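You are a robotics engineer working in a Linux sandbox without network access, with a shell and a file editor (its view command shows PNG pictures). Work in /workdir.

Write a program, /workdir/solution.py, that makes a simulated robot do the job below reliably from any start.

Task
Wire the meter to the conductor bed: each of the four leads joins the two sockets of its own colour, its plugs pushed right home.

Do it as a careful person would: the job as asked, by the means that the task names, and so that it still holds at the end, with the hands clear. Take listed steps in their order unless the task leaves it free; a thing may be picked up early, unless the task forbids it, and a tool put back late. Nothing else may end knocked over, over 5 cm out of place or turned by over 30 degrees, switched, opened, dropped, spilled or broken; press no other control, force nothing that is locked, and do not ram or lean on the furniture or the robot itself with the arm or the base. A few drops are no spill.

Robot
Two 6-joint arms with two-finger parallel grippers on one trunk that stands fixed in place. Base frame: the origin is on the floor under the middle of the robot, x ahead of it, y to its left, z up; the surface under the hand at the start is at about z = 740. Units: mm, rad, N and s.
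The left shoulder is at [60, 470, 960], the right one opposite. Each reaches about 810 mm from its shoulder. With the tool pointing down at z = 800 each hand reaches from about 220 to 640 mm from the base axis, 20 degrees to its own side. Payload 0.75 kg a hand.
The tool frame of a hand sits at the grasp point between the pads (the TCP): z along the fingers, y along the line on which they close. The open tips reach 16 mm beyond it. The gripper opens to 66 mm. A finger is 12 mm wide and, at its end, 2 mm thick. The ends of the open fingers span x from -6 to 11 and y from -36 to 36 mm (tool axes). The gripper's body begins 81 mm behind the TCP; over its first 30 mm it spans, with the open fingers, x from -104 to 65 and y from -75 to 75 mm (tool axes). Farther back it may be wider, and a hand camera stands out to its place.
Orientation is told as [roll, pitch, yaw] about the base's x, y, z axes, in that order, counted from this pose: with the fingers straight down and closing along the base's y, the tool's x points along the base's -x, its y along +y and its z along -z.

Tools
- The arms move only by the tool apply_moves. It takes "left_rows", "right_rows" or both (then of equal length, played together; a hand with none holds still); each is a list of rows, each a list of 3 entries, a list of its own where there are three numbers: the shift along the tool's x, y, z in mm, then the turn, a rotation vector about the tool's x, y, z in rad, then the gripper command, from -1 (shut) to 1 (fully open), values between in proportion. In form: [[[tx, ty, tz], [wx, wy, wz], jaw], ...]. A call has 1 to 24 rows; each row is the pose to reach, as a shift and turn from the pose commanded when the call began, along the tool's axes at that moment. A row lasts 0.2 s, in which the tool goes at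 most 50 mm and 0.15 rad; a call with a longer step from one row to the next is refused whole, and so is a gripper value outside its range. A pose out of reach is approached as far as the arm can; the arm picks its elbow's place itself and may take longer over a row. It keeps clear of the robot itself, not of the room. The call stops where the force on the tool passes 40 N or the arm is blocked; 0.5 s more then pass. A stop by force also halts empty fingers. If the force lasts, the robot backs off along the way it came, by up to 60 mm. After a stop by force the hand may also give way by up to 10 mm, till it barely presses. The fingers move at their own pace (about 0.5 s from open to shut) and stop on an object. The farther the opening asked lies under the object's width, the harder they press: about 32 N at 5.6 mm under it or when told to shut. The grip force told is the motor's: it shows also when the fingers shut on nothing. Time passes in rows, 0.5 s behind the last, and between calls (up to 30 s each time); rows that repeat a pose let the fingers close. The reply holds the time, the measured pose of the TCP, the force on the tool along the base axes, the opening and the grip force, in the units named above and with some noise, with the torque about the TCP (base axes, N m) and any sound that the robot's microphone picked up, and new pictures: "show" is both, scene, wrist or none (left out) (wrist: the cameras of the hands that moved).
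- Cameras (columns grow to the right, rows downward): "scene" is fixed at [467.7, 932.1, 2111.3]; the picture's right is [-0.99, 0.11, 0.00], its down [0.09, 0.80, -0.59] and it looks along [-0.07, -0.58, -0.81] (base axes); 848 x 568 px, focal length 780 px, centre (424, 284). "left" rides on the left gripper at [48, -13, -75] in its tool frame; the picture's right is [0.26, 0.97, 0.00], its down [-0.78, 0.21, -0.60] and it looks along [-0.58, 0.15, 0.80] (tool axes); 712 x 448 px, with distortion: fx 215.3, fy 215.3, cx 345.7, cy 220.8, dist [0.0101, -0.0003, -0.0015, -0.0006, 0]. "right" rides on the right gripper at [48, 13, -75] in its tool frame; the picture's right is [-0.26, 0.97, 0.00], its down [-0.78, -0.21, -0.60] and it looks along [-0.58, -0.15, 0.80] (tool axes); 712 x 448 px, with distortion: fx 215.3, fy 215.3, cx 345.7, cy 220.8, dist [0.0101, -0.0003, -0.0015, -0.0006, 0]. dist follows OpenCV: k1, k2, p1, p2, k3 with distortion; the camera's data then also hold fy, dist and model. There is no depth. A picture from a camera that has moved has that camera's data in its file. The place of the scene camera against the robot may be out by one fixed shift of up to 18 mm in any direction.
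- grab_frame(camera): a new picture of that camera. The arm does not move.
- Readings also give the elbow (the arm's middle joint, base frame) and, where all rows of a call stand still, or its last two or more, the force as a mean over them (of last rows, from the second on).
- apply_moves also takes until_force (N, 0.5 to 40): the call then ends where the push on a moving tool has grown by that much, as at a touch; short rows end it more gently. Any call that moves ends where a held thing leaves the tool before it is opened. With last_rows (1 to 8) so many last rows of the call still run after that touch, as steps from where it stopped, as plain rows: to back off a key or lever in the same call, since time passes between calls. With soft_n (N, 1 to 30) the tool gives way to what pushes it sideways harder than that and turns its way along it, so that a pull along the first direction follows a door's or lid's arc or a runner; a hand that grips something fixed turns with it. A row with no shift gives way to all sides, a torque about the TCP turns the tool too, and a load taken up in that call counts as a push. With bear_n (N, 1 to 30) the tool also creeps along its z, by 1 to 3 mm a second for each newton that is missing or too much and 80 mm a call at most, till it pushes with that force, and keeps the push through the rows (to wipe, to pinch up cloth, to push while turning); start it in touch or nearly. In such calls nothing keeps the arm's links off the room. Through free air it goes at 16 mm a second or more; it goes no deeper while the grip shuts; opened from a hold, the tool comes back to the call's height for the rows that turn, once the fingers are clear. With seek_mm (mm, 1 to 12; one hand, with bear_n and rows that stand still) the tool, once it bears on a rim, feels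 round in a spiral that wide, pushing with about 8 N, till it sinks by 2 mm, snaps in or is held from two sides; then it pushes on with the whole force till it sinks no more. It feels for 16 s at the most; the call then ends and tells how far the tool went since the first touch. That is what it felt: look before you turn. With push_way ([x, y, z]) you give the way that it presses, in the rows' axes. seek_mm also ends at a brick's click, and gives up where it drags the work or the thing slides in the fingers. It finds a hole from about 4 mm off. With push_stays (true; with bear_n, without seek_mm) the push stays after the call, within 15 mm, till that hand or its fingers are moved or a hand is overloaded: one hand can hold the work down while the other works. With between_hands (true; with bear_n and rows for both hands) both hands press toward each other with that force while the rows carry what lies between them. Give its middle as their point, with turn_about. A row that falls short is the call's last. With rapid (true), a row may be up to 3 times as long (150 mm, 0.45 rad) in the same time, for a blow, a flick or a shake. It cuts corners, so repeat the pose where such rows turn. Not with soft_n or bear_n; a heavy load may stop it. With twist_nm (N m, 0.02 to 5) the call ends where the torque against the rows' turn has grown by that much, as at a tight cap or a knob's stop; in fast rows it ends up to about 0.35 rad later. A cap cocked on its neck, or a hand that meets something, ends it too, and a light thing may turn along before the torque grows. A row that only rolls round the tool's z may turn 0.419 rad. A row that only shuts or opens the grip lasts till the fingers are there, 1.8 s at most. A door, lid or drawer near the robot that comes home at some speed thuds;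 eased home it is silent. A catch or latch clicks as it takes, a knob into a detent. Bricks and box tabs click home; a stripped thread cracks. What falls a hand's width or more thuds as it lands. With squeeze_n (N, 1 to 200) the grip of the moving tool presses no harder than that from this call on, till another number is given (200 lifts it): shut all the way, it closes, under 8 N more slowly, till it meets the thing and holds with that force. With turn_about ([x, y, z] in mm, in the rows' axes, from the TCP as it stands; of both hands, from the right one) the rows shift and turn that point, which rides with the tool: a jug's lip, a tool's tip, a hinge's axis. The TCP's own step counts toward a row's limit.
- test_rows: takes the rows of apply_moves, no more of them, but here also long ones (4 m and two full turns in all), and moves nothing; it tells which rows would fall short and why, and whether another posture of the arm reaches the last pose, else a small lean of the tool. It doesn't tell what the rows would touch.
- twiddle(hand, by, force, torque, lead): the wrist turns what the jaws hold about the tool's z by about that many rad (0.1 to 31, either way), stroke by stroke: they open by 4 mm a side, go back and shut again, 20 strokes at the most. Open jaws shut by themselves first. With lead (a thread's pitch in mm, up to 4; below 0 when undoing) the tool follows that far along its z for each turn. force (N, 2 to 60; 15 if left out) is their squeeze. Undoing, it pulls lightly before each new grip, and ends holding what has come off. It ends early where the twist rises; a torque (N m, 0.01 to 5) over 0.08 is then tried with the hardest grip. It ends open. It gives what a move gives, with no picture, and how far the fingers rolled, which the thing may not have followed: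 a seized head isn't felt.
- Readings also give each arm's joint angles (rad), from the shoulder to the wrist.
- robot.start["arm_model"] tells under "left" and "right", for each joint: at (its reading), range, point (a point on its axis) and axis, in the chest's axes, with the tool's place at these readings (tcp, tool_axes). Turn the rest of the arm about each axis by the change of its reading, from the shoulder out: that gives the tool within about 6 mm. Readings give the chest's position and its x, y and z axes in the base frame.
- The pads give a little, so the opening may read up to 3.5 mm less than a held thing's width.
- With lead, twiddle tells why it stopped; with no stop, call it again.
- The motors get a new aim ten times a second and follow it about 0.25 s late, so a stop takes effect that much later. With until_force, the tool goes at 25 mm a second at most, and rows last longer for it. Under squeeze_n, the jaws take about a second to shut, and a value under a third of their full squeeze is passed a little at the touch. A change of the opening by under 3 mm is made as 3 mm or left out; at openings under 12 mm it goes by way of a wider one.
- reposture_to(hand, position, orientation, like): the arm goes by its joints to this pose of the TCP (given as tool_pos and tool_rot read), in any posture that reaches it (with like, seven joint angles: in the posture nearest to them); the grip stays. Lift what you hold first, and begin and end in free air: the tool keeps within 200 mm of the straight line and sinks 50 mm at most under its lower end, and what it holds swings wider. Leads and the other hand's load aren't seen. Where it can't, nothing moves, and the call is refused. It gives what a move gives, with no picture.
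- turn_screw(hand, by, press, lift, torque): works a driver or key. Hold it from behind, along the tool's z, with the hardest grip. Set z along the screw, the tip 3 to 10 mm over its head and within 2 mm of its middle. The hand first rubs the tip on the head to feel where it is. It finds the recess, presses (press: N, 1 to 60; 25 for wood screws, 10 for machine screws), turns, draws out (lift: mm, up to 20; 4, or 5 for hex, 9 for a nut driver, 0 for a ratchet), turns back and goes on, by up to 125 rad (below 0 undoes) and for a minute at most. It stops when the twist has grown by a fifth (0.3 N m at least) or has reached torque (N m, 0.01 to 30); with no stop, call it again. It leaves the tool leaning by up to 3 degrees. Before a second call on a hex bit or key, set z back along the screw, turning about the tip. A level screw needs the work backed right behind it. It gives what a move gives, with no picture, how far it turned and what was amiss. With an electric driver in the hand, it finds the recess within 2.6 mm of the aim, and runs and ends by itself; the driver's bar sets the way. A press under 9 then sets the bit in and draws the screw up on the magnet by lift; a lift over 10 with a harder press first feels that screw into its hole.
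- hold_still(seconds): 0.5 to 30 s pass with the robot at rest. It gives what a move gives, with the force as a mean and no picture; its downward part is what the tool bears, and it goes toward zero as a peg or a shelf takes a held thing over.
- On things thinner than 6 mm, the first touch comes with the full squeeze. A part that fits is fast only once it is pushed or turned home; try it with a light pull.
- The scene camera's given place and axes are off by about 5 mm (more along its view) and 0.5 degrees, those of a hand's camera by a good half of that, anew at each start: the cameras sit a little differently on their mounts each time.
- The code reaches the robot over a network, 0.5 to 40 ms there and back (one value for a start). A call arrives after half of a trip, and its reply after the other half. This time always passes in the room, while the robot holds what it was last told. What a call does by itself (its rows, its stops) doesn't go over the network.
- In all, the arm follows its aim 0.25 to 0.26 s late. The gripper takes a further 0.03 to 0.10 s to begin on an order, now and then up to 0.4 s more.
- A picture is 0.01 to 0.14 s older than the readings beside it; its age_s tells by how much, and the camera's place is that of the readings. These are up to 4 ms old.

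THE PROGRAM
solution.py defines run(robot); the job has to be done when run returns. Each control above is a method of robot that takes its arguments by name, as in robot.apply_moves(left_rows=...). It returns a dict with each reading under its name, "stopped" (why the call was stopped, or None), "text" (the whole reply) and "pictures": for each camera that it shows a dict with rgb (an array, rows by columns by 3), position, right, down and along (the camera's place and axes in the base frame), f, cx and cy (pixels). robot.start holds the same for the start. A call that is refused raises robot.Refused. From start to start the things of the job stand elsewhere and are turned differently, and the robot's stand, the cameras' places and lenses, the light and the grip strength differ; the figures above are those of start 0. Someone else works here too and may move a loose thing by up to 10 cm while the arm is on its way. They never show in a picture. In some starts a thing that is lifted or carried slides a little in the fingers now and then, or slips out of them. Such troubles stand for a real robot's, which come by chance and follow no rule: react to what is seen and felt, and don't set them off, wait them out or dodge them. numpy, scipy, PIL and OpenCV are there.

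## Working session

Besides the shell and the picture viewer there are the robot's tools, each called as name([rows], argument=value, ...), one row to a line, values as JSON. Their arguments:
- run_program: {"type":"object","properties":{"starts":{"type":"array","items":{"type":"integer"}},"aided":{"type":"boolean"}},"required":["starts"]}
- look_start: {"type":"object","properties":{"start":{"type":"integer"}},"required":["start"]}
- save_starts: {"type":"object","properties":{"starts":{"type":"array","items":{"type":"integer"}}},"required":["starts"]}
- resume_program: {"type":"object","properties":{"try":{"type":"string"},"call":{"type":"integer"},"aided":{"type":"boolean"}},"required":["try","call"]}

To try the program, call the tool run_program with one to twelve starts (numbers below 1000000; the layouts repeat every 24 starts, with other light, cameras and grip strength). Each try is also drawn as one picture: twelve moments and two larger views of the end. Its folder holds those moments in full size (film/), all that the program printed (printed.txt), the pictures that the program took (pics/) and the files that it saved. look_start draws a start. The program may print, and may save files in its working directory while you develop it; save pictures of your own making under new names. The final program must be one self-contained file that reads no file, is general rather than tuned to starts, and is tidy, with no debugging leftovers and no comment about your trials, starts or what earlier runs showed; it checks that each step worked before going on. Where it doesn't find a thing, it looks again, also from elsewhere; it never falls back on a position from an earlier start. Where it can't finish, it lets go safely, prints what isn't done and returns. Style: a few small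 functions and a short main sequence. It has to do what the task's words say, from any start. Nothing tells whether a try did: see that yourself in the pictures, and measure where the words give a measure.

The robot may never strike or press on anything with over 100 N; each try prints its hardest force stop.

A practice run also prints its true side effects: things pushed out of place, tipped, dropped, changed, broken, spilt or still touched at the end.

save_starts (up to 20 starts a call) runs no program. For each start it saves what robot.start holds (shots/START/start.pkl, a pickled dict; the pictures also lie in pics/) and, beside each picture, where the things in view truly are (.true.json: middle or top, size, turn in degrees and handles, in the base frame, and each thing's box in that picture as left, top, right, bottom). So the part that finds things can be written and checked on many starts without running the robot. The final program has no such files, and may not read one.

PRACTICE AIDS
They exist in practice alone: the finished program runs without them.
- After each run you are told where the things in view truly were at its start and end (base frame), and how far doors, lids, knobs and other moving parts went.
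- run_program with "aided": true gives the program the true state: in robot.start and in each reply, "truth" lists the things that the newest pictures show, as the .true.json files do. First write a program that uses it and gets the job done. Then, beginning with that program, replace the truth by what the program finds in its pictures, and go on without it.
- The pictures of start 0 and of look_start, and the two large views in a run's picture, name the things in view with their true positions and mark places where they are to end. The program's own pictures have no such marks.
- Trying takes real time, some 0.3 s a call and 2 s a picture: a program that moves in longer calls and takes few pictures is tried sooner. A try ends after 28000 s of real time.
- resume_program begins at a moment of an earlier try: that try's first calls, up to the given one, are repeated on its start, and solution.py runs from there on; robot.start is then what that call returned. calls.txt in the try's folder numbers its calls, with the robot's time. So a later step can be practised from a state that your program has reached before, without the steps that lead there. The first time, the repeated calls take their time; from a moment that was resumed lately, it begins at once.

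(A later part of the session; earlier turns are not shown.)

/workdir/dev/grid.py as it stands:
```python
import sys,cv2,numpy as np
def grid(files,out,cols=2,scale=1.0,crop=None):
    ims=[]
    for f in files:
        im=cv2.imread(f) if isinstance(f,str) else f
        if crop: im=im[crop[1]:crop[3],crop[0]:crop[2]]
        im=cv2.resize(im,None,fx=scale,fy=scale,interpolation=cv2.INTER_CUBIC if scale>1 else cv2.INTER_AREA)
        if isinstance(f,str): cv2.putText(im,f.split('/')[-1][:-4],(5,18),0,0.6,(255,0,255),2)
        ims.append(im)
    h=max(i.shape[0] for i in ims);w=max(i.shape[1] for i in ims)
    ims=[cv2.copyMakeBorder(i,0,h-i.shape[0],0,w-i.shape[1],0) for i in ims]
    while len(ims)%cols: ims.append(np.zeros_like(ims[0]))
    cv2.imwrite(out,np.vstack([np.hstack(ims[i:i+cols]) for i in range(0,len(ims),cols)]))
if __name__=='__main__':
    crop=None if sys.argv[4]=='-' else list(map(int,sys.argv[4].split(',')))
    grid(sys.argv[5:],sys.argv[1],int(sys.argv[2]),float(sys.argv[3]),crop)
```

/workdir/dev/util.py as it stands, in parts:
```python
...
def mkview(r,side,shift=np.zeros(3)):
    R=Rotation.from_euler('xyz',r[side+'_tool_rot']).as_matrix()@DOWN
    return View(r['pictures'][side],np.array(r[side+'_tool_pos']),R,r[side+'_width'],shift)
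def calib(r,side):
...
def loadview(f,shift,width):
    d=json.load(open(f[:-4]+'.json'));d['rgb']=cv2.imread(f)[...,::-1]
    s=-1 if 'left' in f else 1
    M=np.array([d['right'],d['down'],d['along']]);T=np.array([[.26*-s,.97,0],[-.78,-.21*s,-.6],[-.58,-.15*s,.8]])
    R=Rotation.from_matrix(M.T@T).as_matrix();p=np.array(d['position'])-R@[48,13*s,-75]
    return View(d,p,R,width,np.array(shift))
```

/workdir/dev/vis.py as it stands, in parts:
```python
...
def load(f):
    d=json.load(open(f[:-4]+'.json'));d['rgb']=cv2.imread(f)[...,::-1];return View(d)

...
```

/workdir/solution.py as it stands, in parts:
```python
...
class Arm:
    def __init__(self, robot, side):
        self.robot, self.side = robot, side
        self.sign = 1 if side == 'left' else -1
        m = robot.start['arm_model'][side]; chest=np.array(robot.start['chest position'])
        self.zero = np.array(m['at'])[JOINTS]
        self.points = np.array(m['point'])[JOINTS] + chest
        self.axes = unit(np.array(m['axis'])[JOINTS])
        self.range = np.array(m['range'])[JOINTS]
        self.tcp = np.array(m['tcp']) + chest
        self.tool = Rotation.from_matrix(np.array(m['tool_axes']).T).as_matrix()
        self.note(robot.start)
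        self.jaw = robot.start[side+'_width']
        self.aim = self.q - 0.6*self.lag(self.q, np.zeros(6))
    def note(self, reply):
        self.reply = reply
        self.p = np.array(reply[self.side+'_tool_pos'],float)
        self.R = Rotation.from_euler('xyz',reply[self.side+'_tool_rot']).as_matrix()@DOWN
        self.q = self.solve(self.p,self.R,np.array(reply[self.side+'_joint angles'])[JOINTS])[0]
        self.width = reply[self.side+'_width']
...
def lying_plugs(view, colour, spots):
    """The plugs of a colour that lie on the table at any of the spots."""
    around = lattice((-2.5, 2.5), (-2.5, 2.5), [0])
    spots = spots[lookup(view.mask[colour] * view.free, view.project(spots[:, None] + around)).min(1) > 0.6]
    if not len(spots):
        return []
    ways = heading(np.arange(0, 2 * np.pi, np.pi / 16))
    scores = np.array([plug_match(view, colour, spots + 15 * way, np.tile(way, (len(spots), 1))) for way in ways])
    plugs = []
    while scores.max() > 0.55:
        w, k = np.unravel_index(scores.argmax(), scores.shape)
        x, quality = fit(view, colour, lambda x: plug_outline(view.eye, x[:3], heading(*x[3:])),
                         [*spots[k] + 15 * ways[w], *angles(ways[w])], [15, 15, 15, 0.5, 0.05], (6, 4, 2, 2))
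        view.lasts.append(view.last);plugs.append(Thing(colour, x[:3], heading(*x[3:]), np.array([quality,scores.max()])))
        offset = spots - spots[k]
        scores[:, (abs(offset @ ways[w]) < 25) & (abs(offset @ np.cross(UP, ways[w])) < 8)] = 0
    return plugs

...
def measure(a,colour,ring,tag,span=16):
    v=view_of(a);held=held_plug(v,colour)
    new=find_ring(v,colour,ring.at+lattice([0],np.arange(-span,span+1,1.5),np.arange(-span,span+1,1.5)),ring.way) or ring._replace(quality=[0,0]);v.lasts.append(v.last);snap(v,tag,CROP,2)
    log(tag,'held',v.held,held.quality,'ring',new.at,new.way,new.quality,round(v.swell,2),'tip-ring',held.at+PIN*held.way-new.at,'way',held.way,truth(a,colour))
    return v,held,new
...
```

```bash
cd /workdir && cat > dev/main.py <<'E'
"""Wire the meter to the conductor bed: every lead joins the two sockets of its own colour.

Sockets and plugs are found with the hand cameras by fitting their outlines. A plug is taken from the
table, lined up with its socket as seen between the fingers, eased in, pressed home and checked.
"""
from dataclasses import dataclass

import cv2
import numpy as np
from scipy import ndimage
from scipy.optimize import least_squares
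from scipy.spatial.transform import Rotation

COLOURS = ("blue", "black", "red", "yellow")
UP = np.array([0.0, 0.0, 1.0])
DOWN = np.diag([-1.0, 1.0, -1.0])
TABLE = 740.0
PLATE_X, PLATE_Z = 180.0, 830.0  # front and top of the robot's own base plate
CASE_HEIGHT = 105.0

# Plug: pin length, and radius against the distance behind its shoulder. Socket: the coloured ring's radii.
PIN, BARREL = 16.0, 6.4
PROFILE = ([0.0, 29.5, 32.5, 44.0], [BARREL, BARREL, 4.2, 2.7])
RING_OUTER, RING_INNER = 11.0, 5.0

# One finger in tool axes, y counted from its pad: corners of its hull, and the edges that its camera sees.
FINGER = np.array([(-1.5, 0, 16), (7.5, 0, 16), (7.5, 2, 16), (-17.7, 4.8, -24), (17, 18, -24), (-30, 7.5, -48),
                   (27, 5.5, -46), (25, 26, -46), (-30, 36, -60), (20, 26, -66), (-30, 7, -80)])
FINGER_EDGES = np.array([[(-17.7, 4.8, -24), (-1.5, 0, 16)], [(0, 0, 16), (6, 0, 16)],
                         [(7.4, 4.3, 16), (11.1, 13.8, -4)]])
PALM = np.array([(-35, 75, -81), (35, 75, -81), (-104, 30, -81), (65, 30, -81)])

# The grip: the fingers lean towards the pin, so that their knuckles stay clear of the socket's panel.
LEAN = np.radians(22)
GRIP = np.array([0.9, 0.0, 11.8])
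BEHIND = 17.0
OPEN, WIDE = 26.0, 66.0

# The six moving joints: their places in the readings, their friction (rad) and their give (rad per N mm).
JOINTS = [0, 1, 3, 4, 5, 6]
FRICTION = np.array([2.0, 15.0, 8.0, 3.0, 4.5, 4.0]) / 1000
GIVE = 1 / np.array([250e3, 250e3, 500e3, 180e3, 180e3, 180e3])
import pickle  #DBG
np.set_printoptions(precision=2, suppress=True, linewidth=220)  #DBG
DBG = dict(file=None, n=0, arm=None)  #DBG
def log(*a):  #DBG
    DBG["file"] = DBG["file"] or open("log.txt", "w")  #DBG
    print(f"{DBG['arm'].reply['time']:.0f}" if DBG["arm"] else "", *a, file=DBG["file"], flush=True)  #DBG
def truth(arm, colour, near):  #DBG
    t = [(t["centre"], t["tilt"]) for t in arm.reply.get("truth", []) if t["name"].startswith(colour) and "plug" in t["name"]]  #DBG
    return min(t, key=lambda t: np.linalg.norm(t[0] - near)) if t else ""  #DBG


class Setback(Exception):
    """A step did not work out."""


@dataclass(eq=False)
class Thing:
    """A plug (at its shoulder, way of its pin) or a socket (at its mouth, way into it)."""
    colour: str
    at: np.ndarray
    way: np.ndarray
    seen_by: object = None
    cost: float = 0.0
    gap: float = None  # of a socket: how far its plug stands out; None while it is empty


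# ---------------------------------------------------------------- geometry

def unit(v):
    return v / np.linalg.norm(v, axis=-1, keepdims=True)


def turn(v):
    return Rotation.from_rotvec(v).as_matrix()


def turn_of(R):
    return Rotation.from_matrix(R).as_rotvec()


def heading(yaw, pitch=0.0):
    return np.array([np.cos(yaw) * np.cos(pitch), np.sin(yaw) * np.cos(pitch), np.sin(pitch)])


def angles(way):
    return np.arctan2(way[1], way[0]), np.arcsin(way[2])


def lattice(*ranges):
    return np.stack(np.meshgrid(*ranges, indexing="ij"), -1).reshape(-1, len(ranges)).astype(float)


def around(size, step):
    return np.arange(-(size // step), size // step + 1) * step


def hand_axes(yaw, lean=0.0, roll=0.0, pitch=0.0):
    """Tool axes for a pin of this yaw and pitch: the fingers lean towards the pin and are rolled about it."""
    return Rotation.from_euler("yxyz"[:3], [-lean, roll, -pitch]).as_matrix().__rmatmul__(turn(yaw * UP)) @ DOWN


def pin_way(lean):
    return np.array([-np.cos(lean), 0.0, np.sin(lean)])


def both_sides(points):
    return np.r_[points, points * [1, -1, 1]]


def lookup(image, uv):
    return ndimage.map_coordinates(image, [uv[..., 1], uv[..., 0]], order=1)


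# ---------------------------------------------------------------- pictures

class View:
    """A hand camera's picture with its place, its colours and the part that the fingers leave free."""

    def __init__(self, picture, p, R, width, offset):
        self.p, self.R, self.width = p, R, width
        self.eye = np.array(picture["position"], float) - R @ offset
        self.axes = Rotation.from_matrix([picture[k] for k in ("right", "down", "along")]).as_matrix()
        self.focal = np.array([picture["f"], picture.get("fy", picture["f"])])
        self.centre = np.array([picture["cx"], picture["cy"]])
        self.dist = picture.get("dist", np.zeros(5))
        rgb = np.asarray(picture["rgb"], float)
        free = np.ones(rgb.shape[:2], np.uint8)
        for finger in np.split(both_sides(FINGER + [0, width / 2, 0]), 2):
            cv2.fillConvexPoly(free, cv2.convexHull(self.project(p + finger @ R.T).round().astype(np.int32)), 0)
        self.free = cv2.erode(free, np.ones((5, 5)), borderValue=0).astype(float)
        red, green, blue = tone = np.moveaxis(rgb / self.table_colour(rgb), 2, 0)
        light = tone.max(0)
        self.tint = {"blue": blue - 1.3 * red, "red": red - green, "yellow": green - blue}
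        self.mask = {c: np.clip(tint / np.maximum(light, 0.3) / 0.35 - 0.65, 0, 1) for c, tint in self.tint.items()}
        shade = light / cv2.morphologyEx(light + 0.01, cv2.MORPH_CLOSE, np.ones((55, 55)))
        self.mask["black"] = np.clip((0.68 - shade) / 0.25, 0, 1) * (1 - np.max(list(self.mask.values()), 0))
        self.tint["black"] = -np.minimum(light, 0.7)
        self.rgb, self.lasts = rgb, []  #DBG

    def table_colour(self, rgb):
        uv = self.project(lattice(np.arange(230, 500, 4), around(500, 4), [TABLE]))
        uv = uv[lookup(self.free, uv) > 0.5].astype(int)
        seen = rgb[uv[:, 1], uv[:, 0]] if len(uv) > 20 else rgb[self.free > 0]
        return np.median(seen[seen.sum(1) >= 0.75 * np.percentile(seen.sum(1), 95)], 0) + 1e-3

    def project(self, points):
        ahead = (points - self.eye) @ self.axes.T
        x, y = np.moveaxis(np.clip(ahead[..., :2] / np.maximum(ahead[..., 2:], 1e-3), -4, 4), -1, 0)
        r = np.minimum(x * x + y * y, 9)
        k1, k2, p1, p2, k3 = self.dist
        gain = 1 + r * (k1 + r * (k2 + r * k3))
        return np.stack([x * gain + 2 * p1 * x * y + p2 * (r + 2 * x * x),
                         y * gain + 2 * p2 * x * y + p1 * (r + 2 * y * y)], -1) * self.focal + self.centre

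    def shows(self, colour, points):
        """Per point: 0.5 where the colour shows, -0.5 where it does not, 0 where the point is hidden."""
        return lookup((self.mask[colour] - 0.5) * self.free, self.project(points))

    def match(self, colour, inside, outside):
        return self.shows(colour, inside).mean(-1) - self.shows(colour, outside).mean(-1)


def find_edges(image, uv, along, reach):
    """Where the image falls most steeply across an outline: the places, the normals and the steepness."""
    normal = along[:, ::-1] * [-1, 1]
    steps = around(reach + 3, 0.25)
    line = uv[:, None] + steps[:, None] * normal[:, None]
    cut = sum(lookup(image, line + k * along[:, None]) for k in (-1, 0, 1)) / 3
    fall = -4 * ndimage.gaussian_filter1d(cut, 3, axis=1, order=1)
    best = np.argmax(fall[:, 12:-12], 1) + 12
    before, peak, after = (fall[np.arange(len(uv)), best + k] for k in (-1, 0, 1))
    shift = steps[best] + 0.125 * np.clip((before - after) / np.minimum(before - 2 * peak + after, -1e-6), -2, 2)
    return uv + shift[:, None] * normal, normal, peak


def fit(view, colour, outline, start, spread, reaches, prior=None, masked=True):
    """Adjust the parameters of an outline to the picture; gives them and the share of the outline that fits."""
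    x = np.array(start, float)
    prior = x.copy() if prior is None else prior
    for reach in reaches:
        points, ways = outline(x)
        uv = view.project(points)
        along = unit(view.project(points + 0.1 * ways) - uv + 1e-9)
        found, normal, steep = find_edges(view.tint[colour], uv, along, reach)
        seen = (np.minimum(lookup(view.free, found), lookup(view.free, uv)) > 0.9) | (not masked)
        if seen.sum() < 8:
            return x, 0.0
        used = seen & (steep > max(0.015, 0.25 * np.percentile(steep[seen], 80)))

        def misses(x):
            return ((view.project(outline(x)[0]) - found) * normal).sum(1)[used]

        def residuals(x):
            miss = misses(x)
            return np.r_[miss / (1 + (5 * miss / reach) ** 2) ** 0.25, 0.4 * (x - prior) / spread]

        x = least_squares(residuals, x, x_scale=spread, max_nfev=12).x
    view.lasts.append((view.project(outline(x)[0]), found, used, 0))  #DBG
    return x, (abs(misses(x)) < 0.8).sum() / max(seen.sum(), 0.5 * len(seen))


def finger_outline(view, offset):
    first, last = FINGER_EDGES[:, 0], FINGER_EDGES[:, 1]
    points = np.linspace(first, last, 11)[1:-1].reshape(-1, 3) + [0, view.width / 2, 0]
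    ways = np.tile(unit(last - first), (9, 1))
    return view.p + (both_sides(points) + offset) @ view.R.T, np.r_[-ways, ways * [1, -1, 1]] @ view.R.T


def plug_outline(eye, at, way):
    """Points and directions of a plug's silhouette: the rim of its shoulder, then its sides from there on."""
    side = unit(np.cross(way, eye - at))
    front = np.cross(side, way)
    ahead = (eye - at) @ way
    arc = np.radians(np.linspace(-50, 50, 9))[:, None]
    rim = at + BARREL * (np.sin(arc) * side - np.sign(ahead) * np.cos(arc) * front)
    rim_ways = np.sin(arc) * front + np.sign(ahead) * np.cos(arc) * side
    back = np.repeat(np.r_[np.linspace(2.5, 28, 12), 30.3, 31.5, np.linspace(34.5, 42, 5)], 2)[:, None]
    sign = np.resize([-1, 1], back.shape)
    radius = np.interp(back, *PROFILE)
    slope = (radius - np.interp(back + 0.1, *PROFILE)) / 0.1
    cos = np.clip((radius + slope * (ahead + back)) / ((eye - at) @ front), -0.95, 0.95)
    out = cos * front + sign * np.sqrt(1 - cos ** 2) * side
    return np.r_[rim, at - back * way + radius * out], np.r_[rim_ways, sign * (way + slope * out)]


def circle(at, way, radius, degrees):
    side = unit(np.cross(UP, way))
    arc = np.radians(degrees)[:, None]
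    out = np.cos(arc) * side + np.sin(arc) * np.cross(way, side)
    return at + radius * out, np.cross(out, way)


def ring_outline(at, way, swell):
    outer, outer_ways = circle(at, way, RING_OUTER + swell, np.arange(0, 360, 10))
    inner, inner_ways = circle(at, way, RING_INNER - swell, np.arange(0, 360, 20))
    return np.r_[outer, inner], np.r_[outer_ways, -inner_ways]


def plug_marks(view, at, way, marks):
    """Points given as (ahead of the shoulder, beside the axis), for many poses of a plug at once."""
    way = np.broadcast_to(way, at.shape)
    return at[:, None] + np.asarray(marks) @ np.stack([way, unit(np.cross(way, view.eye - at))], 1)


def plug_match(view, colour, at, way):
    inside = np.r_[lattice((-3, -10, -17, -24), (-4, 0, 4)), lattice((-33, -38, -43, -48), [0])]
    outside = np.r_[lattice((-3, -13, -23), (-10, 10)), lattice((-37, -44), (-7, 7)), lattice((9, 14, 20), (-4, 4))]
    return view.match(colour, plug_marks(view, at, way, inside), plug_marks(view, at, way, outside))


def crowding(view, plug):
    """How much of the place for the fingertips is taken by cords or other plugs, from 0 to 1."""
    beside = plug_marks(view, plug.at[None], plug.way, lattice(around(12, 2) - BEHIND, (-17, -14, -11, 11, 14, 17)))
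    across = plug_marks(view, plug.at[None], plug.way, lattice(np.arange(-28, 0, 2), (-3, 0, 3)))
    taken = sum((view.shows(colour, beside) > 0.1).mean() for colour in COLOURS)
    taken += sum((view.shows(colour, across) > 0.1).mean() for colour in COLOURS if colour != plug.colour)
    return min(1.0, 5 * taken)


def lying_plugs(view, colour, spots):
    """The plugs of a colour that lie on the table at any of the spots."""
    spots = spots[view.shows(colour, spots[:, None] + lattice((-2.5, 2.5), (-2.5, 2.5), [0])).min(1) > 0.1]
    ways = [heading(yaw) for yaw in np.arange(0, 2 * np.pi, np.pi / 16)]
    scores = np.array([plug_match(view, colour, spots + 15 * way, way) for way in ways])
    plugs = []
    while len(spots) and scores.max() > 0.65:
        w, k = np.unravel_index(scores.argmax(), scores.shape)
        x, quality = fit(view, colour, lambda x: plug_outline(view.eye, x[:3], heading(*x[3:])),
                         [*spots[k] + 15 * ways[w], *angles(ways[w])], [15, 15, 15, 0.5, 0.05], (6, 4, 2, 2))
        if quality > 0.5 and abs(x[2] - spots[k, 2]) < 8 + 0.12 * np.linalg.norm(x[:3] - view.eye):
            plugs.append(Thing(colour, x[:3], heading(*x[3:])))
            plugs[-1].cost = 60 * crowding(view, plugs[-1]) + 40 * (1 - quality)
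            plugs[-1].dbg = np.array([quality, scores.max(), crowding(view, plugs[-1])])  #DBG
        offsets = spots - spots[k]
        scores[:, (abs(offsets @ ways[w]) < 25) & (abs(offsets @ np.cross(UP, ways[w])) < 8)] = 0
    return plugs


def find_rings(view, colour, spots, way, doubt=0.1):
    """The empty sockets of a colour at any of the spots, the clearest first."""
    marks = [circle(0, way, radius, np.arange(0, 360, step))[0] for radius, step in ((8, 30), (14.5, 30), (3.5, 90))]
    spots = spots[view.shows(colour, spots[:, None] + marks[0][::3]).max(1) > 0]
    scores = view.match(colour, spots[:, None] + marks[0], spots[:, None] + np.vstack(marks[1:]))
    while len(spots) and scores.max() > 0.35:
        best = spots[scores.argmax()]
        x, quality = fit(view, colour, lambda x: ring_outline(x[:3], heading(*x[3:5]), x[5]),
                         [*best, *angles(way), 0], [15, 15, 15, doubt, doubt, 0.3], (4, 3, 2))
        view.ring = np.array([quality, scores.max(), x[5]])  #DBG
        if quality > 0.7:
            yield Thing(colour, x[:3], heading(*x[3:5]))
        scores[np.linalg.norm(np.cross(spots - best, unit(best - view.eye)), axis=1) < 15] = 0


def held_plug(view, colour, before=None):
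    """The plug between the fingers in tool axes, or None."""
    def pose(x):
        way = pin_way(LEAN + x[3]) + [0, x[4], 0]
        return GRIP + x[0] * way + [0, x[1], -x[2]], way

    def seen_pose(x):
        at, way = pose(x)
        return view.p + view.R @ at, view.R @ way

    starts = lattice(np.arange(2, 32, 2), [0], np.arange(-4, 9, 2), np.radians(around(45, 5)), [0])
    at, way = np.array([seen_pose(x) for x in starts]).transpose(1, 0, 2)
    scores = plug_match(view, colour, at, way)
    if scores.max() < 0.45:
        return None
    usual = np.array([BEHIND, 0, 0, 0, 0])
    fits = [fit(view, colour, lambda x: plug_outline(view.eye, *seen_pose(x)), start, [8, 1, 2, 0.15, 0.03],
                (5, 3, 2, 2), usual) for start in (usual, starts[scores.argmax()])]
    x, quality = max(fits, key=lambda found: found[1] - 0.3 * abs(found[0][3]))
    view.held = np.r_[x, quality, scores.max()]  #DBG
    return Thing(colour, *pose(x)) if quality > 0.6 else None


def seated_plug(view, socket):
    """The plug that sticks in a socket and how far it stands out, or None."""
    def outline(x):
        way = heading(*x[3:5])
        points, ways = plug_outline(view.eye, x[:3], way)
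        arc, arc_ways = circle(x[:3] + x[5] * way, way, RING_OUTER, np.arange(-10, 191, 10))
        return np.r_[points[19:], arc], np.r_[ways[19:], arc_ways]

    spots = socket.at + lattice(np.arange(-16, 9, 2), around(16, 2), around(16, 4))
    scores = plug_match(view, socket.colour, spots, socket.way)
    if scores.max() < 0.5:
        return None
    x, quality = max((fit(view, socket.colour, outline, [*spots[scores.argmax()], *angles(socket.way), gap],
                          [15, 15, 15, 0.1, 0.03, 8], (6, 4, 2, 2)) for gap in (0, 7)), key=lambda found: found[1])
    view.seated = np.r_[x, quality, scores.max()]  #DBG
    mouth = x[:3] + x[5] * heading(*x[3:5])
    if quality < 0.65 or np.linalg.norm(mouth - socket.at) > 22:
        return None
    return Thing(socket.colour, x[:3], heading(*x[3:5]), gap=x[5])


# ---------------------------------------------------------------- arms

class Arm:
    """One arm. Its joints sag and stick, so each is aimed beyond the angle at which it is to stop."""

    def __init__(self, robot, side):
        self.robot, self.side, self.sign = robot, side, 1 if side == "left" else -1
        model, chest = robot.start["arm_model"][side], np.array(robot.start["chest position"])
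        self.zero, self.range, self.axes = (np.array(model[key])[JOINTS] for key in ("at", "range", "axis"))
        self.axes = unit(self.axes)
        self.points = np.array(model["point"])[JOINTS] + chest
        self.tcp = np.array(model["tcp"]) + chest
        self.tool = Rotation.from_matrix(np.transpose(model["tool_axes"])).as_matrix()
        self.note(robot.start)
        self.aim = self.q - 0.6 * self.lag(self.q)
        self.jaw, self.offset, self.parked, self.other = self.width, np.zeros(3), False, None

    def note(self, reply):
        self.reply = reply
        self.p = np.array(reply[self.side + "_tool_pos"], float)
        self.R = Rotation.from_euler("xyz", reply[self.side + "_tool_rot"]).as_matrix() @ DOWN
        self.q = self.solve(self.p, self.R, np.array(reply[self.side + "_joint angles"])[JOINTS])[0]
        self.width = reply[self.side + "_width"]
        DBG["arm"] = self  #DBG

    def pose(self, q):
        """Place, axes and Jacobian of the tool."""
        R, shift, axes, points = np.eye(3), np.zeros(3), [], []
        for step, axis, point in zip(turn(self.axes * (q - self.zero)[:, None]), self.axes, self.points):
            axes.append(R @ axis)
            points.append(R @ point + shift)
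            shift, R = R @ (point - step @ point) + shift, R @ step
        p = R @ self.tcp + shift
        return p, R @ self.tool, np.c_[np.cross(axes, p - np.array(points)), 200 * np.array(axes)].T

    def solve(self, p, R, q):
        for _ in range(25):
            at, axes, J = self.pose(q)
            miss = np.r_[p - at, 200 * turn_of(R @ axes.T)]
            if np.linalg.norm(miss) < 0.01:
                break
            step = np.linalg.solve(J.T @ J + np.eye(6), J.T @ miss)
            q = np.clip(q + step * min(1, 0.3 / abs(step).max()), *self.range.T)
        return q, np.linalg.norm(miss) < 1

    def route(self, q, p, R, step, swing):
        """Joint angles along the straight way to a pose, turning the way round that the wrist allows."""
        ends = []
        for at, axes in (self.pose(q)[:2], (p, R)):
            lean, roll, yaw = Rotation.from_matrix(axes @ DOWN).as_euler("yxz")
            ends.append(np.r_[at, (yaw + np.pi + self.sign * 0.8) % (2 * np.pi) - np.pi - self.sign * 0.8, -lean, roll])
        change = ends[1] - ends[0]
        count = int(max(np.linalg.norm(change[:3]) / step, np.linalg.norm(change[3:]) / swing)) + 1
        route = []
        for pose in np.linspace(*ends, count + 1)[1:]:
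            q, reached = self.solve(pose[:3], hand_axes(*pose[3:]), q)
            route.append(q)
        return route if reached else None

    def ease(self, p, R):
        """How freely the arm moves at a pose: 0 out of reach, 55 at best."""
        route = self.route(self.zero, p, R, 150, 0.6)
        if route is None or abs(route[-1][:, None] - self.range).min() < 0.08:
            return 0.0
        return min(55.0, np.linalg.svd(self.pose(route[-1])[2], compute_uv=False)[-1])

    def lag(self, q, way=0.0):
        stretch = np.linalg.norm((self.pose(q)[0] - self.points[0])[:2])
        return np.array([0, 0.027 + 5e-5 * (stretch - 450), 0, 0, 0, 0]) - way * FRICTION

    def send(self, aims, show="none"):
        if not self.other.parked and not self.parked:
            self.other.park()
        fine = [self.aim]
        for aim in aims:
            change = self.pose(aim)[2] @ (aim - fine[-1])
            count = int(max(np.linalg.norm(change[:3]) / 40, np.linalg.norm(change[3:]) / 25)) + 1
            fine += list(np.linspace(fine[-1], aim, count + 1)[1:])
        for first in range(1, len(fine), 24):
            p0, R0, _ = self.pose(self.aim)
            batch = fine[first:first + 24]
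            rows = [[(R0.T @ (p - p0)).tolist(), turn_of(R0.T @ R).tolist(), self.jaw / 33 - 1]
                    for p, R, _ in map(self.pose, batch)]
            last = first + 24 >= len(fine)
            self.note(self.robot.apply_moves(**{self.side + "_rows": rows}, show=show if last else "none"))
            self.aim = batch[-1]
            if self.reply["stopped"]:
                log("STOP", self.reply["stopped"], self.p)  #DBG
                self.aim = self.q - self.lag(self.q)
                raise Setback("the move was stopped")

    def go(self, p, R, step=24, show="none"):
        route = self.route(self.q, p, R, step, 0.1)
        if route is None:
            raise Setback("the place is out of reach")
        rest, aim, way, aims = self.q, self.aim, np.zeros(6), []
        for q in route:
            moves = (abs(q - rest) > 0.0012) | ((q - rest) * way > 0)
            way, rest = np.where(moves, np.sign(q - rest), way), np.where(moves, q, rest)
            aim = np.where(moves, q - self.lag(q, way), aim)
            aims.append(aim)
        self.send(aims + [aim], show)
        self.aim = aim + 0.6 * np.clip(self.q - rest, -0.02, 0.02)

    def press(self, way, force):
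        """Load the joints so that the tool pushes with this force, and slides along the way if it can."""
        J = self.pose(self.q)[2]
        motion = np.linalg.solve(J, np.r_[way, 0, 0, 0])
        aim = self.q - self.lag(self.q, np.clip(2000 * motion, -1, 1)) + GIVE * (J[:3].T @ force)
        self.send(list(np.linspace(self.aim, aim, 4)[1:]) + [aim] * 2)

    def relax(self):
        self.send([self.q - self.lag(self.q)] * 2)

    def grip(self, jaw):
        self.jaw = jaw
        self.send([self.aim] * 3)

    def holds(self):
        return self.jaw == 0 and self.width > 8

    def view(self):
        width = self.width + 1.4 * self.holds()
        return View(self.reply["pictures"][self.side], self.p, self.R, width, self.offset)

    def look(self, p, R, step=24):
        self.go(p, R, step, "wrist")
        return self.view()

    def park(self):
        self.parked = True
        if self.p[2] < TABLE + 130:
            self.go(np.r_[np.clip(self.p[0] - 20, 260, 440), self.p[1], TABLE + 140], self.R)
        self.go(np.array([320, 340 * self.sign, TABLE + 220]), hand_axes(0))

    def find_fingers(self):
        """Learn how the camera sits on its mount from where the open fingers show."""
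        view = self.view()
        starts = [np.zeros(3), [-5, 0, 6], [5, 0, -6]]
        self.offset = max((fit(view, "black", lambda x: finger_outline(view, x), start, [10, 10, 10],
                               (20, 12, 6, 3, 2), np.zeros(3), masked=False) for start in starts), key=lambda f: f[1])[0]


# ---------------------------------------------------------------- planning

def nearest(things, at):
    return min(things, key=lambda thing: np.linalg.norm(thing.at - at))


def before_panels(p, sockets, room):
    """The place nearest to p that leaves this room in front of the panels."""
    socket = nearest(sockets, p)
    p = p - max(0, room - (socket.at - p) @ socket.way) * socket.way
    return np.r_[max(p[0], PLATE_X + 65), p[1:]]


def clearance(p, R, sockets):
    """The least room between the open hand and the panels, the plugs in them and the robot's plate."""
    corners = np.r_[FINGER + [0, OPEN / 2, 0], PALM]
    points = p + both_sides(np.r_[corners, (corners + corners[2]) / 2]) @ R.T
    rooms = [np.maximum(points[:, 0] - PLATE_X, points[:, 2] - PLATE_Z)]
    panel = nearest(sockets, p)
    rooms.append(np.maximum((panel.at - points) @ panel.way, points[:, 2] - TABLE - CASE_HEIGHT))
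    for socket in sockets:
        if socket.gap is not None:
            for back in (10, 30, 50):
                rooms.append(np.linalg.norm(points - socket.at + back * socket.way, axis=1) - 12)
    return np.min(rooms)


def grip_pose(plug, lean, roll):
    """The tool pose in which the fingertips are just on the table on both sides of a lying plug."""
    R = hand_axes(angles(plug.way)[0], lean, roll)
    depth = (BARREL - (BARREL + 2) * abs(np.sin(roll))) / np.cos(roll)
    lowest = FINGER[1] if lean > 0 else FINGER[0]
    hold = np.array([FINGER[1, 0] / 2 + FINGER[0, 0] / 2, 0, 16])
    upward = np.array([-np.sin(lean), 0, -np.cos(lean)])
    hold = hold + ((lowest - hold) @ upward + depth) * upward
    return plug.at - BEHIND * plug.way - R @ hold, R


def plan_grip(arm, plug, sockets):
    """The cost, lean and roll of the best grip on a lying plug; the cost is endless where there is none."""
    options = []
    for lean, roll in lattice(np.degrees([LEAN]).tolist() + [8, -8], around(30, 10)):
        pose = grip_pose(plug, *np.radians([lean, roll]))
        cost = abs(roll) + 2 * abs(np.degrees(LEAN) - lean) + 3 * max(0, 15 - clearance(*pose, sockets))
        options.append((cost, *np.radians([lean, roll])))
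    best = (np.inf, LEAN, 0.0)
    for cost, lean, roll in sorted(options):
        if cost < best[0]:
            ease = arm.ease(*grip_pose(plug, lean, roll))
            best = min(best, (cost + max(0, 35 - ease) if ease > 12 else np.inf, lean, roll))
    return best


def plan_roll(arm, at, way):
    """The roll with which the arm best holds a plug in a pose, and the ease of it."""
    options = []
    for roll in np.radians(around(30, 10)):
        R = hand_axes(angles(way)[0], LEAN, roll)
        options.append((arm.ease(at - R @ (GRIP + BEHIND * pin_way(LEAN)), R) - 35 * abs(roll), roll))
    return max(options)


def choose_job(arms, plugs, sockets):
    """The arm, plug and socket to take on next; the socket is None where the plug must first change hands."""
    jobs = []
    for plug in plugs:
        empty = [socket for socket in sockets if socket.colour == plug.colour and socket.gap is None]
        for arm in arms if empty else []:
            cost = plan_grip(arm, plug, sockets)[0] + plug.cost - 0.5 * plug.at[0]
            cost += 0.1 * np.linalg.norm(plug.at[:2] - arm.points[0, :2])
            ease, socket = max(((plan_roll(arm, s.at, s.way)[0], s) for s in empty), key=lambda pair: pair[0])
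            if cost < np.inf:
                jobs.append((cost, arm, plug, socket) if ease > 15 else (cost + 150, arm, plug, None))
    return min(jobs, key=lambda job: job[0])[1:] if jobs else None


def clear_spot(views, near):
    """A place and yaw for a plug in the middle of the table, clear of whatever the views show."""
    places = lattice(np.arange(290, 411, 10), around(30, 10), [TABLE + BARREL])
    patch = lattice(around(60, 4), around(48, 4), [0])
    weight = np.exp(-(patch[:, 0] / 40) ** 2 - (patch[:, 1] / 28) ** 2)
    taken = sum((view.shows(colour, places[:, None] + patch) > 0) @ weight for view in views for colour in COLOURS)
    return places[np.argmin(taken + 0.01 * np.linalg.norm(places - near, axis=1))]


# ---------------------------------------------------------------- looking

def inspect(arm, socket):
    """Look at a socket from close by: note where it is and how far a plug in it stands out."""
    R = hand_axes(angles(socket.way)[0], LEAN, plan_roll(arm, socket.at, socket.way)[1])
    arm.jaw, arm.parked = WIDE, False
    for side, height in ((0, 40), (12, 55), (-12, 30)):
        p = socket.at - 55 * socket.way + [0, side, height]
        view = arm.look(np.r_[p[:2], max(p[2], TABLE + 70)], R)
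        plug = seated_plug(view, socket) if socket.seen_by else None
        spots = socket.at + lattice(around(20, 20), around(36, 2), around(36, 2))
        ring = None if plug else next(find_rings(view, socket.colour, spots, socket.way), None)
        log("inspect", arm.side, socket.colour, socket.at, "seated", getattr(view, "seated", None), "ring", ring and (ring.at, ring.way, view.ring), truth(arm, socket.colour, socket.at) if plug else "")  #DBG
        if plug:
            socket.at, socket.gap, socket.seen_by = plug.at + plug.gap * plug.way, plug.gap, arm
            return True
        if ring:
            socket.at, socket.way, socket.gap, socket.seen_by = ring.at, ring.way, None, arm
            return True
    return False


def handiest(arms, socket):
    return max(arms, key=lambda arm: arm.sign * socket.at[1])


def find_sockets(arms):
    sockets = []
    spots = lattice((480, 520, 560), around(480, 2), np.arange(TABLE + 10, TABLE + 80, 2))
    for x, y, z in ((400, 170, 160), (380, 280, 130), (380, 60, 130), (340, 170, 180)):
        for arm in arms:
            if len(sockets) == 2 * len(COLOURS):
                return sockets
            arm.jaw, arm.parked = 0, False
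            view = arm.look(np.array([x, y * arm.sign, TABLE + z]), hand_axes(0, np.radians(40)))
            rings = [ring for colour in COLOURS for ring in find_rings(view, colour, spots, heading(0))]
            for ring in sorted(rings, key=lambda ring: -arm.sign * ring.at[1]):
                known = [socket.at for socket in sockets if socket.colour == ring.colour]
                new = len(known) < 2 and all(np.linalg.norm(at - ring.at) > 80 for at in known)
                if new and plan_roll(arm, ring.at, ring.way)[0] > 25 and inspect(arm, ring):
                    sockets.append(ring)
    return sockets


def survey(arm, sockets, wide=False):
    """The loose plugs on the arm's side of the table, and the views that showed them."""
    colours = {socket.colour for socket in sockets if socket.gap is None}
    spots = lattice(np.arange(PLATE_X, 580, 2), around(520, 2), [TABLE + BARREL])
    arm.jaw, arm.parked = 0, False
    plugs, views = [], []
    for x, y in ((430, 300), (290, 300), (270, 40), (380, 40)) if wide else ((420, 120), (295, 120)):
        view = arm.look(np.array([x, y * arm.sign, TABLE + 200]), hand_axes(0, np.radians(8 if x > 400 else 0)))
        views.append(view)
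        for plug in (plug for colour in sorted(colours) for plug in lying_plugs(view, colour, spots)):
            ray = unit(plug.at - view.eye)
            stuck = any(s.colour == plug.colour and s.gap is not None and plug.way @ s.way > 0.9 and
                        np.linalg.norm(np.cross(s.at - view.eye, ray)) < 40 for s in sockets)
            plug.at = view.eye + ray * (TABLE + BARREL - view.eye[2]) / ray[2]
            plug.way, plug.seen_by = heading(angles(plug.way)[0]), arm
            plug.cost += 0.15 * np.linalg.norm(plug.at - view.eye)
            if not stuck and plug.at[0] < nearest(sockets, plug.at).at[0] + 45:
                plugs.append(plug)
    log("survey", arm.side, [(p.colour, p.at[:2].round(), round(np.degrees(angles(p.way)[0])), p.dbg) for p in plugs])  #DBG
    return plugs, views


def find_again(view, plug, span):
    spots = plug.at - 15 * plug.way + lattice(around(span, 2), around(span, 2), [0])
    found = lying_plugs(view, plug.colour, spots)
    log("  again", span, [(p.at, round(np.degrees(angles(p.way)[0])), p.dbg) for p in found], truth(DBG["arm"], plug.colour, plug.at))  #DBG
    return nearest(found, plug.at) if found else None


# ---------------------------------------------------------------- handling

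def hover_over(arm, plug, sockets):
    """Find a plug again from above it, also where it has been moved meanwhile."""
    for height, span in ((65, 60), (130, 130), (65, 60), (65, 60)):
        p, R = grip_pose(plug, *plan_grip(arm, plug, sockets)[1:])
        p = before_panels(np.r_[p[:2] - 15 * plug.way[:2], TABLE + 18 + height], sockets, 55)
        found = find_again(arm.look(p, R), plug, span)
        if found and height < 100 and np.linalg.norm(found.at - plug.at) < 45:
            return found
        if not found and height > 100:
            break
        if found:
            plug = Thing(plug.colour, np.r_[found.at[:2], TABLE + BARREL], found.way)
    raise Setback("the plug is not where it was seen")


def pick_up(arm, plug, sockets):
    """Take a plug from the table; gives its pose in tool axes."""
    arm.jaw, arm.parked = OPEN, False
    plug = hover_over(arm, plug, sockets)
    cost, lean, roll = plan_grip(arm, plug, sockets)
    log("  grip", round(cost), np.degrees([lean, roll]), "room", round(clearance(*grip_pose(plug, lean, roll), sockets)))  #DBG
    upward = np.array([-np.sin(lean), 0, -np.cos(lean)])
    for _ in range(3):
        p, R = grip_pose(plug, lean, roll)
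        found = find_again(arm.look(p + R @ upward * (20 + 13 * abs(roll)), R, 12), plug, 24)
        if not found:
            raise Setback("the plug was lost from sight")
        settled, plug = np.linalg.norm(found.at - plug.at) < 8, found
        if settled:
            break
    p, R = grip_pose(plug, lean, roll)
    arm.go(p - 1.5 * UP, R, 5)
    log("  down", arm.p - p, arm.reply[arm.side + "_force"])  #DBG
    arm.grip(0)
    log("  shut", arm.p - p, arm.width)  #DBG
    if not arm.holds():
        raise Setback("the fingers missed the plug")
    arm.go(arm.p + R @ upward * 14 - 10 * plug.way, R, 8)
    view = arm.look(before_panels(np.r_[arm.p[:2], TABLE + 80], sockets, 95), R)
    held = held_plug(view, plug.colour)
    log("  held", getattr(view, "held", None), arm.width)  #DBG
    return held


def lean_of(held):
    return np.arctan2(held.way[2], -held.way[0])


def sits_well(arm, held):
    """Whether the plug alone is in the fingers, straight and with enough of it standing out."""
    if held is None or not arm.holds() or arm.width > 12.6:
        return False
    ahead = (held.at - GRIP) @ held.way
    low = (held.at - GRIP - ahead * held.way)[2]
    return 9.5 < ahead < 26 and low < 3.5 and -0.17 < lean_of(held) - LEAN < 0.25


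def lay_down(arm, held, spot):
    """Lay the plug on the table, its pin towards the panels."""
    lean = np.clip(lean_of(held), -0.3, 0.7) if held else LEAN
    R = hand_axes(0, lean, plan_roll(arm, spot, heading(0))[1] / 2)
    corners = both_sides(FINGER[:3] + [0, BARREL, 0])
    if held:
        corners = np.r_[corners, [held.at + back * held.way - R.T @ UP * BARREL for back in (0, -30)]]
    p = np.r_[spot[:2], TABLE + 1 - (corners @ R.T)[:, 2].min()]
    arm.go(p + 55 * UP, R)
    arm.go(p, R, 10)
    arm.grip(OPEN)
    arm.go(p + 60 * UP, R, 12)


def pin_at(held, socket, R, gap, side=0.0, high=0.0):
    """The tool's place with the pin's tip this far in front of a socket."""
    tip = socket.at - gap * socket.way + side * np.cross(UP, socket.way) + high * UP
    return tip - R @ (held.at + PIN * held.way)


def depth(arm, held, socket):
    return (arm.p + arm.R @ (held.at + PIN * held.way) - socket.at) @ socket.way


def sight(arm, held, socket, R, gap, sides):
    """From in front of the socket, measure it and the held plug in one picture; gives the plug."""
    for side in sides:
        view = arm.look(pin_at(held, socket, R, gap, side), R, 10)
        held = held_plug(view, socket.colour)
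        spots = socket.at + lattice([0], around(18, 1.5), around(18, 1.5))
        ring = next(find_rings(view, socket.colour, spots, socket.way, 0.03), None)
        log("  sight", gap, side, "held", getattr(view, "held", None), "ring", ring and ring.at, getattr(view, "ring", None), "tip-ring", ring and held and view.p + view.R @ (held.at + PIN * held.way) - ring.at, held and view.R @ held.way - socket.way, truth(arm, socket.colour, socket.at))  #DBG
        if not sits_well(arm, held):
            raise Setback("the plug has shifted in the fingers")
        if ring:
            socket.at = ring.at
            return held
    raise Setback("the socket does not show between the fingers")


def enter(arm, held, socket, R, side, high):
    """Bring the pin to the socket and let it slide in under a light push; gives whether it did."""
    arm.go(pin_at(held, socket, R, 3, side, high), R, 5)
    e1 = arm.p + arm.R @ (held.at + PIN * held.way) - socket.at  #DBG
    arm.go(pin_at(held, socket, R, -4, side, high), R, 3)
    steps = [arm.p + arm.R @ (held.at + PIN * held.way) - socket.at]  #DBG
    for force in (6 * socket.way - 2 * UP, 11 * socket.way):
        arm.press(socket.way, force)
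        steps.append(arm.p + arm.R @ (held.at + PIN * held.way) - socket.at)  #DBG
    log("  enter", side, high, e1, *steps, arm.reply[arm.side + "_force"])  #DBG
    return depth(arm, held, socket) > 7


def press_home(arm, held, socket):
    """Push until the plug goes no further, then let go of it."""
    for force in (16, 21, 21, 21, 21):
        before = depth(arm, held, socket)
        arm.press(socket.way, force * socket.way)
        log("  press", force, arm.p + arm.R @ (held.at + PIN * held.way) - socket.at, arm.reply[arm.side + "_force"])  #DBG
        if force > 20 and depth(arm, held, socket) < before + 0.4:
            break
    arm.relax()
    if depth(arm, held, socket) < 10:
        raise Setback("the plug does not go in")
    arm.grip(OPEN)
    arm.go(arm.p - 40 * arm.R[:, 2], arm.R, 8)
    socket.gap = 0.0
    inspect(arm, socket)


def plug_in(arm, held, socket):
    roll = plan_roll(arm, socket.at, socket.way)[1]
    yaw, pitch = angles(socket.way)
    R = hand_axes(yaw, lean_of(held), roll, pitch)
    arm.go(pin_at(held, socket, R, 60, high=25), R)
    for side, high in ((0, 1), (0, 1), (0, -1), (1.5, 2), (-1.5, 2), (0, 4), (1.5, -1), (-1.5, -1)):
        held = sight(arm, held, socket, R, 45, (0, 14, -14))
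        R = hand_axes(yaw, lean_of(held), roll, pitch)
        held = sight(arm, held, socket, R, 20, (0, 4, -4))
        if enter(arm, held, socket, R, side, high):
            return press_home(arm, held, socket)
        arm.relax()
    raise Setback("the pin does not find the socket")


def recover(arm, sockets, spot):
    """After a setback: back away, lay down whatever is held and lift the open hand."""
    for _ in range(3):
        try:
            arm.relax()
            if not arm.holds():
                arm.grip(OPEN)
            if arm.p[2] > TABLE + 35:
                arm.go(before_panels(arm.p, sockets, 75), arm.R, 8)
            arm.go(np.r_[arm.p[:2] - 40 * arm.R[:2, 2], max(arm.p[2], TABLE + 80)], arm.R, 12)
            if arm.holds():
                lay_down(arm, None, spot)
            return
        except Setback:
            continue


def run(robot):
    arms = left, right = Arm(robot, "left"), Arm(robot, "right")
    left.other, right.other = right, left
    for arm in arms:
        arm.find_fingers()
        log(arm.side, arm.offset)  #DBG
    sockets = find_sockets(arms)
    plugs, views = [], {}
    for arm in arms:
        found, views[arm] = survey(arm, sockets)
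        plugs += found
    for _ in range(24):
        if all(socket.gap is not None for socket in sockets):
            break
        job = choose_job(arms, plugs, sockets)
        if job is None:
            plugs = survey(left, sockets, True)[0] + survey(right, sockets, True)[0]
            if not plugs:
                break
            continue
        arm, plug, socket = job
        log("JOB", arm.side, plug.colour, plug.at, "->", socket and socket.at)  #DBG
        spot = clear_spot(views[left] + views[right], plug.at)
        try:
            if socket and socket.seen_by is not arm:
                inspect(arm, socket)
            held = pick_up(arm, plug, sockets)
            if socket and sits_well(arm, held):
                plug_in(arm, held, socket)
            else:
                log("  lay down", spot)  #DBG
                lay_down(arm, held, spot)
        except Setback as error:
            log("SETBACK", error)  #DBG
            recover(arm, sockets, spot)
        found, views[arm] = survey(arm, sockets)
        plugs = found + [p for p in plugs if p.seen_by is not arm and p.colour != plug.colour]
    for socket in sorted(sockets, key=lambda s: s.at[1]):
        inspect(handiest(arms, socket), socket)
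    for arm in arms:
        arm.park()
    print("gaps", [(s.colour, s.gap and round(s.gap, 1)) for s in sockets])  #DBG
E
python3 - <<'E'
s=open('/workdir/dev/main.py').read()
s=s.replace('''return Rotation.from_euler("yxyz"[:3], [-lean, roll, -pitch]).as_matrix().__rmatmul__(turn(yaw * UP)) @ DOWN''','''return turn(yaw * UP) @ Rotation.from_euler("yxy", [-lean, roll, -pitch]).as_matrix() @ DOWN''')
open('/workdir/dev/main.py','w').write(s)
E
cat > dev/build.py <<'E'
import sys
s=open('/workdir/dev/main.py').read()
if 'final' in sys.argv: s=''.join(l for l in s.splitlines(True) if not l.rstrip().endswith('#DBG'))
open('/workdir/solution.py','w').write(s)
E
cat > dev/t11.py <<'E'
exec(open('dev/main.py').read());exec(open('dev/util.py').read())
import time
class Rb: start=pickle.load(open('shots/0/start.pkl','rb'))
a=Arm(Rb,'left');t=time.time();a.find_fingers();print(a.offset,time.time()-t)
L=pickle.load(open('runs/008_start0/log.pkl','rb'))
a.note(L[2][1]);v=a.view();t=time.time();S=[r for c in COLOURS for r in find_rings(v,c,lattice((480, 520, 560), around(480, 2), np.arange(TABLE + 10, TABLE + 80, 2)),heading(0))];print(S,time.time()-t)
a.note(L[0][1]);v=a.view();t=time.time();P=[p for c in COLOURS for p in lying_plugs(v,c,lattice(np.arange(PLATE_X, 580, 2), around(520, 2), [TABLE + BARREL]))];print([(p.at,p.dbg) for p in P],time.time()-t)
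b=Arm(Rb,'right');t=time.time();print(choose_job([a,b],P,S)[1:],time.time()-t);print([plan_grip(x,p,S) for p in P for x in(a,b)])
print(grip_pose(P[0],LEAN,0)[0]+grip_pose(P[0],LEAN,0)[1]@GRIP-P[0].at+BEHIND*P[0].way)
v=loadview('runs/011_start0/pics/010_left.png',[-.12,.22,0],12.8);t=time.time();print(held_plug(v,'red'),v.held,time.time()-t)
print(clear_spot([v],np.zeros(3)))
E
python3 dev/build.py; python3 dev/t11.py
```

```text
[-0.12  0.22  0.03] 0.18926239013671875
[Thing(colour='blue', at=array([524.02, -18.23, 789.95]), way=array([ 1.  ,  0.02, -0.02]), seen_by=None, cost=0.0, gap=None), Thing(colour='black', at=array([524.26, -65.82, 791.46]), way=array([ 1.,  0., -0.]), seen_by=None, cost=0.0, gap=None), Thing(colour='red', at=array([524.82,  77.71, 786.03]), way=array([ 1.  ,  0.01, -0.02]), seen_by=None, cost=0.0, gap=None), Thing(colour='red', at=array([521.13, 329.56, 779.51]), way=array([ 1.  ,  0.03, -0.02]), seen_by=None, cost=0.0, gap=None), Thing(colour='yellow', at=array([524.35,  29.51, 787.99]), way=array([ 1.  ,  0.02, -0.02]), seen_by=None, cost=0.0, gap=None), Thing(colour='yellow', at=array([521.24, 229.9 , 782.96]), way=array([ 1.  ,  0.01, -0.02]), seen_by=None, cost=0.0, gap=None)] 0.7666268348693848
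[(array([456.61,   3.01, 738.64]), array([1.  , 0.92, 0.  ])), (array([399.33,  -0.63, 740.33]), array([1.  , 0.92, 0.  ])), (array([280.41,  66.68, 742.74]), array([1.  , 0.99, 0.  ])), (array([305.68, -73.93, 746.69]), array([0.72, 0.81, 0.  ]))] 0.8177835941314697
(Thing(colour='blue', at=array([456.61,   3.01, 738.64]), way=array([ 0.08, -1.  ,  0.02]), seen_by=None, cost=np.float64(0.0), gap=None), Thing(colour='blue', at=array([524.02, -18.23, 789.95]), way=array([ 1.  ,  0.02, -0.02]), seen_by=None, cost=0.0, gap=None)) 1.0621697902679443
[(np.float64(15.150114704931218), np.float64(0.3839724354387525), np.float64(0.17453292519943295)), (np.float64(80.0), np.float64(-0.13962634015954636), np.float64(0.3490658503988659)), (np.float64(0.0), np.float64(0.3839724354387525), np.float64(0.0)), (np.float64(48.0), np.float64(0.13962634015954636), np.float64(0.3490658503988659)), (np.float64(10.0), np.float64(0.3839724354387525), np.float64(-0.17453292519943295)), (np.float64(60.0), np.float64(-0.13962634015954636), np.float64(0.0)), (inf, np.float64(-0.13962634015954636), np.float64(-0.5235987755982988)), (np.float64(0.0), np.float64(0.3839724354387525), np.float64(0.0))]
[ 0.03 -0.37 -0.03]
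Thing(colour='red', at=array([-12.8 ,   0.64,  17.23]), way=array([-0.93,  0.01,  0.36]), seen_by=None, cost=0.0, gap=None) [14.67  0.49 -0.19 -0.02  0.01  1.    0.86] 0.1932215690612793
[380.  -30.  746.4]
```

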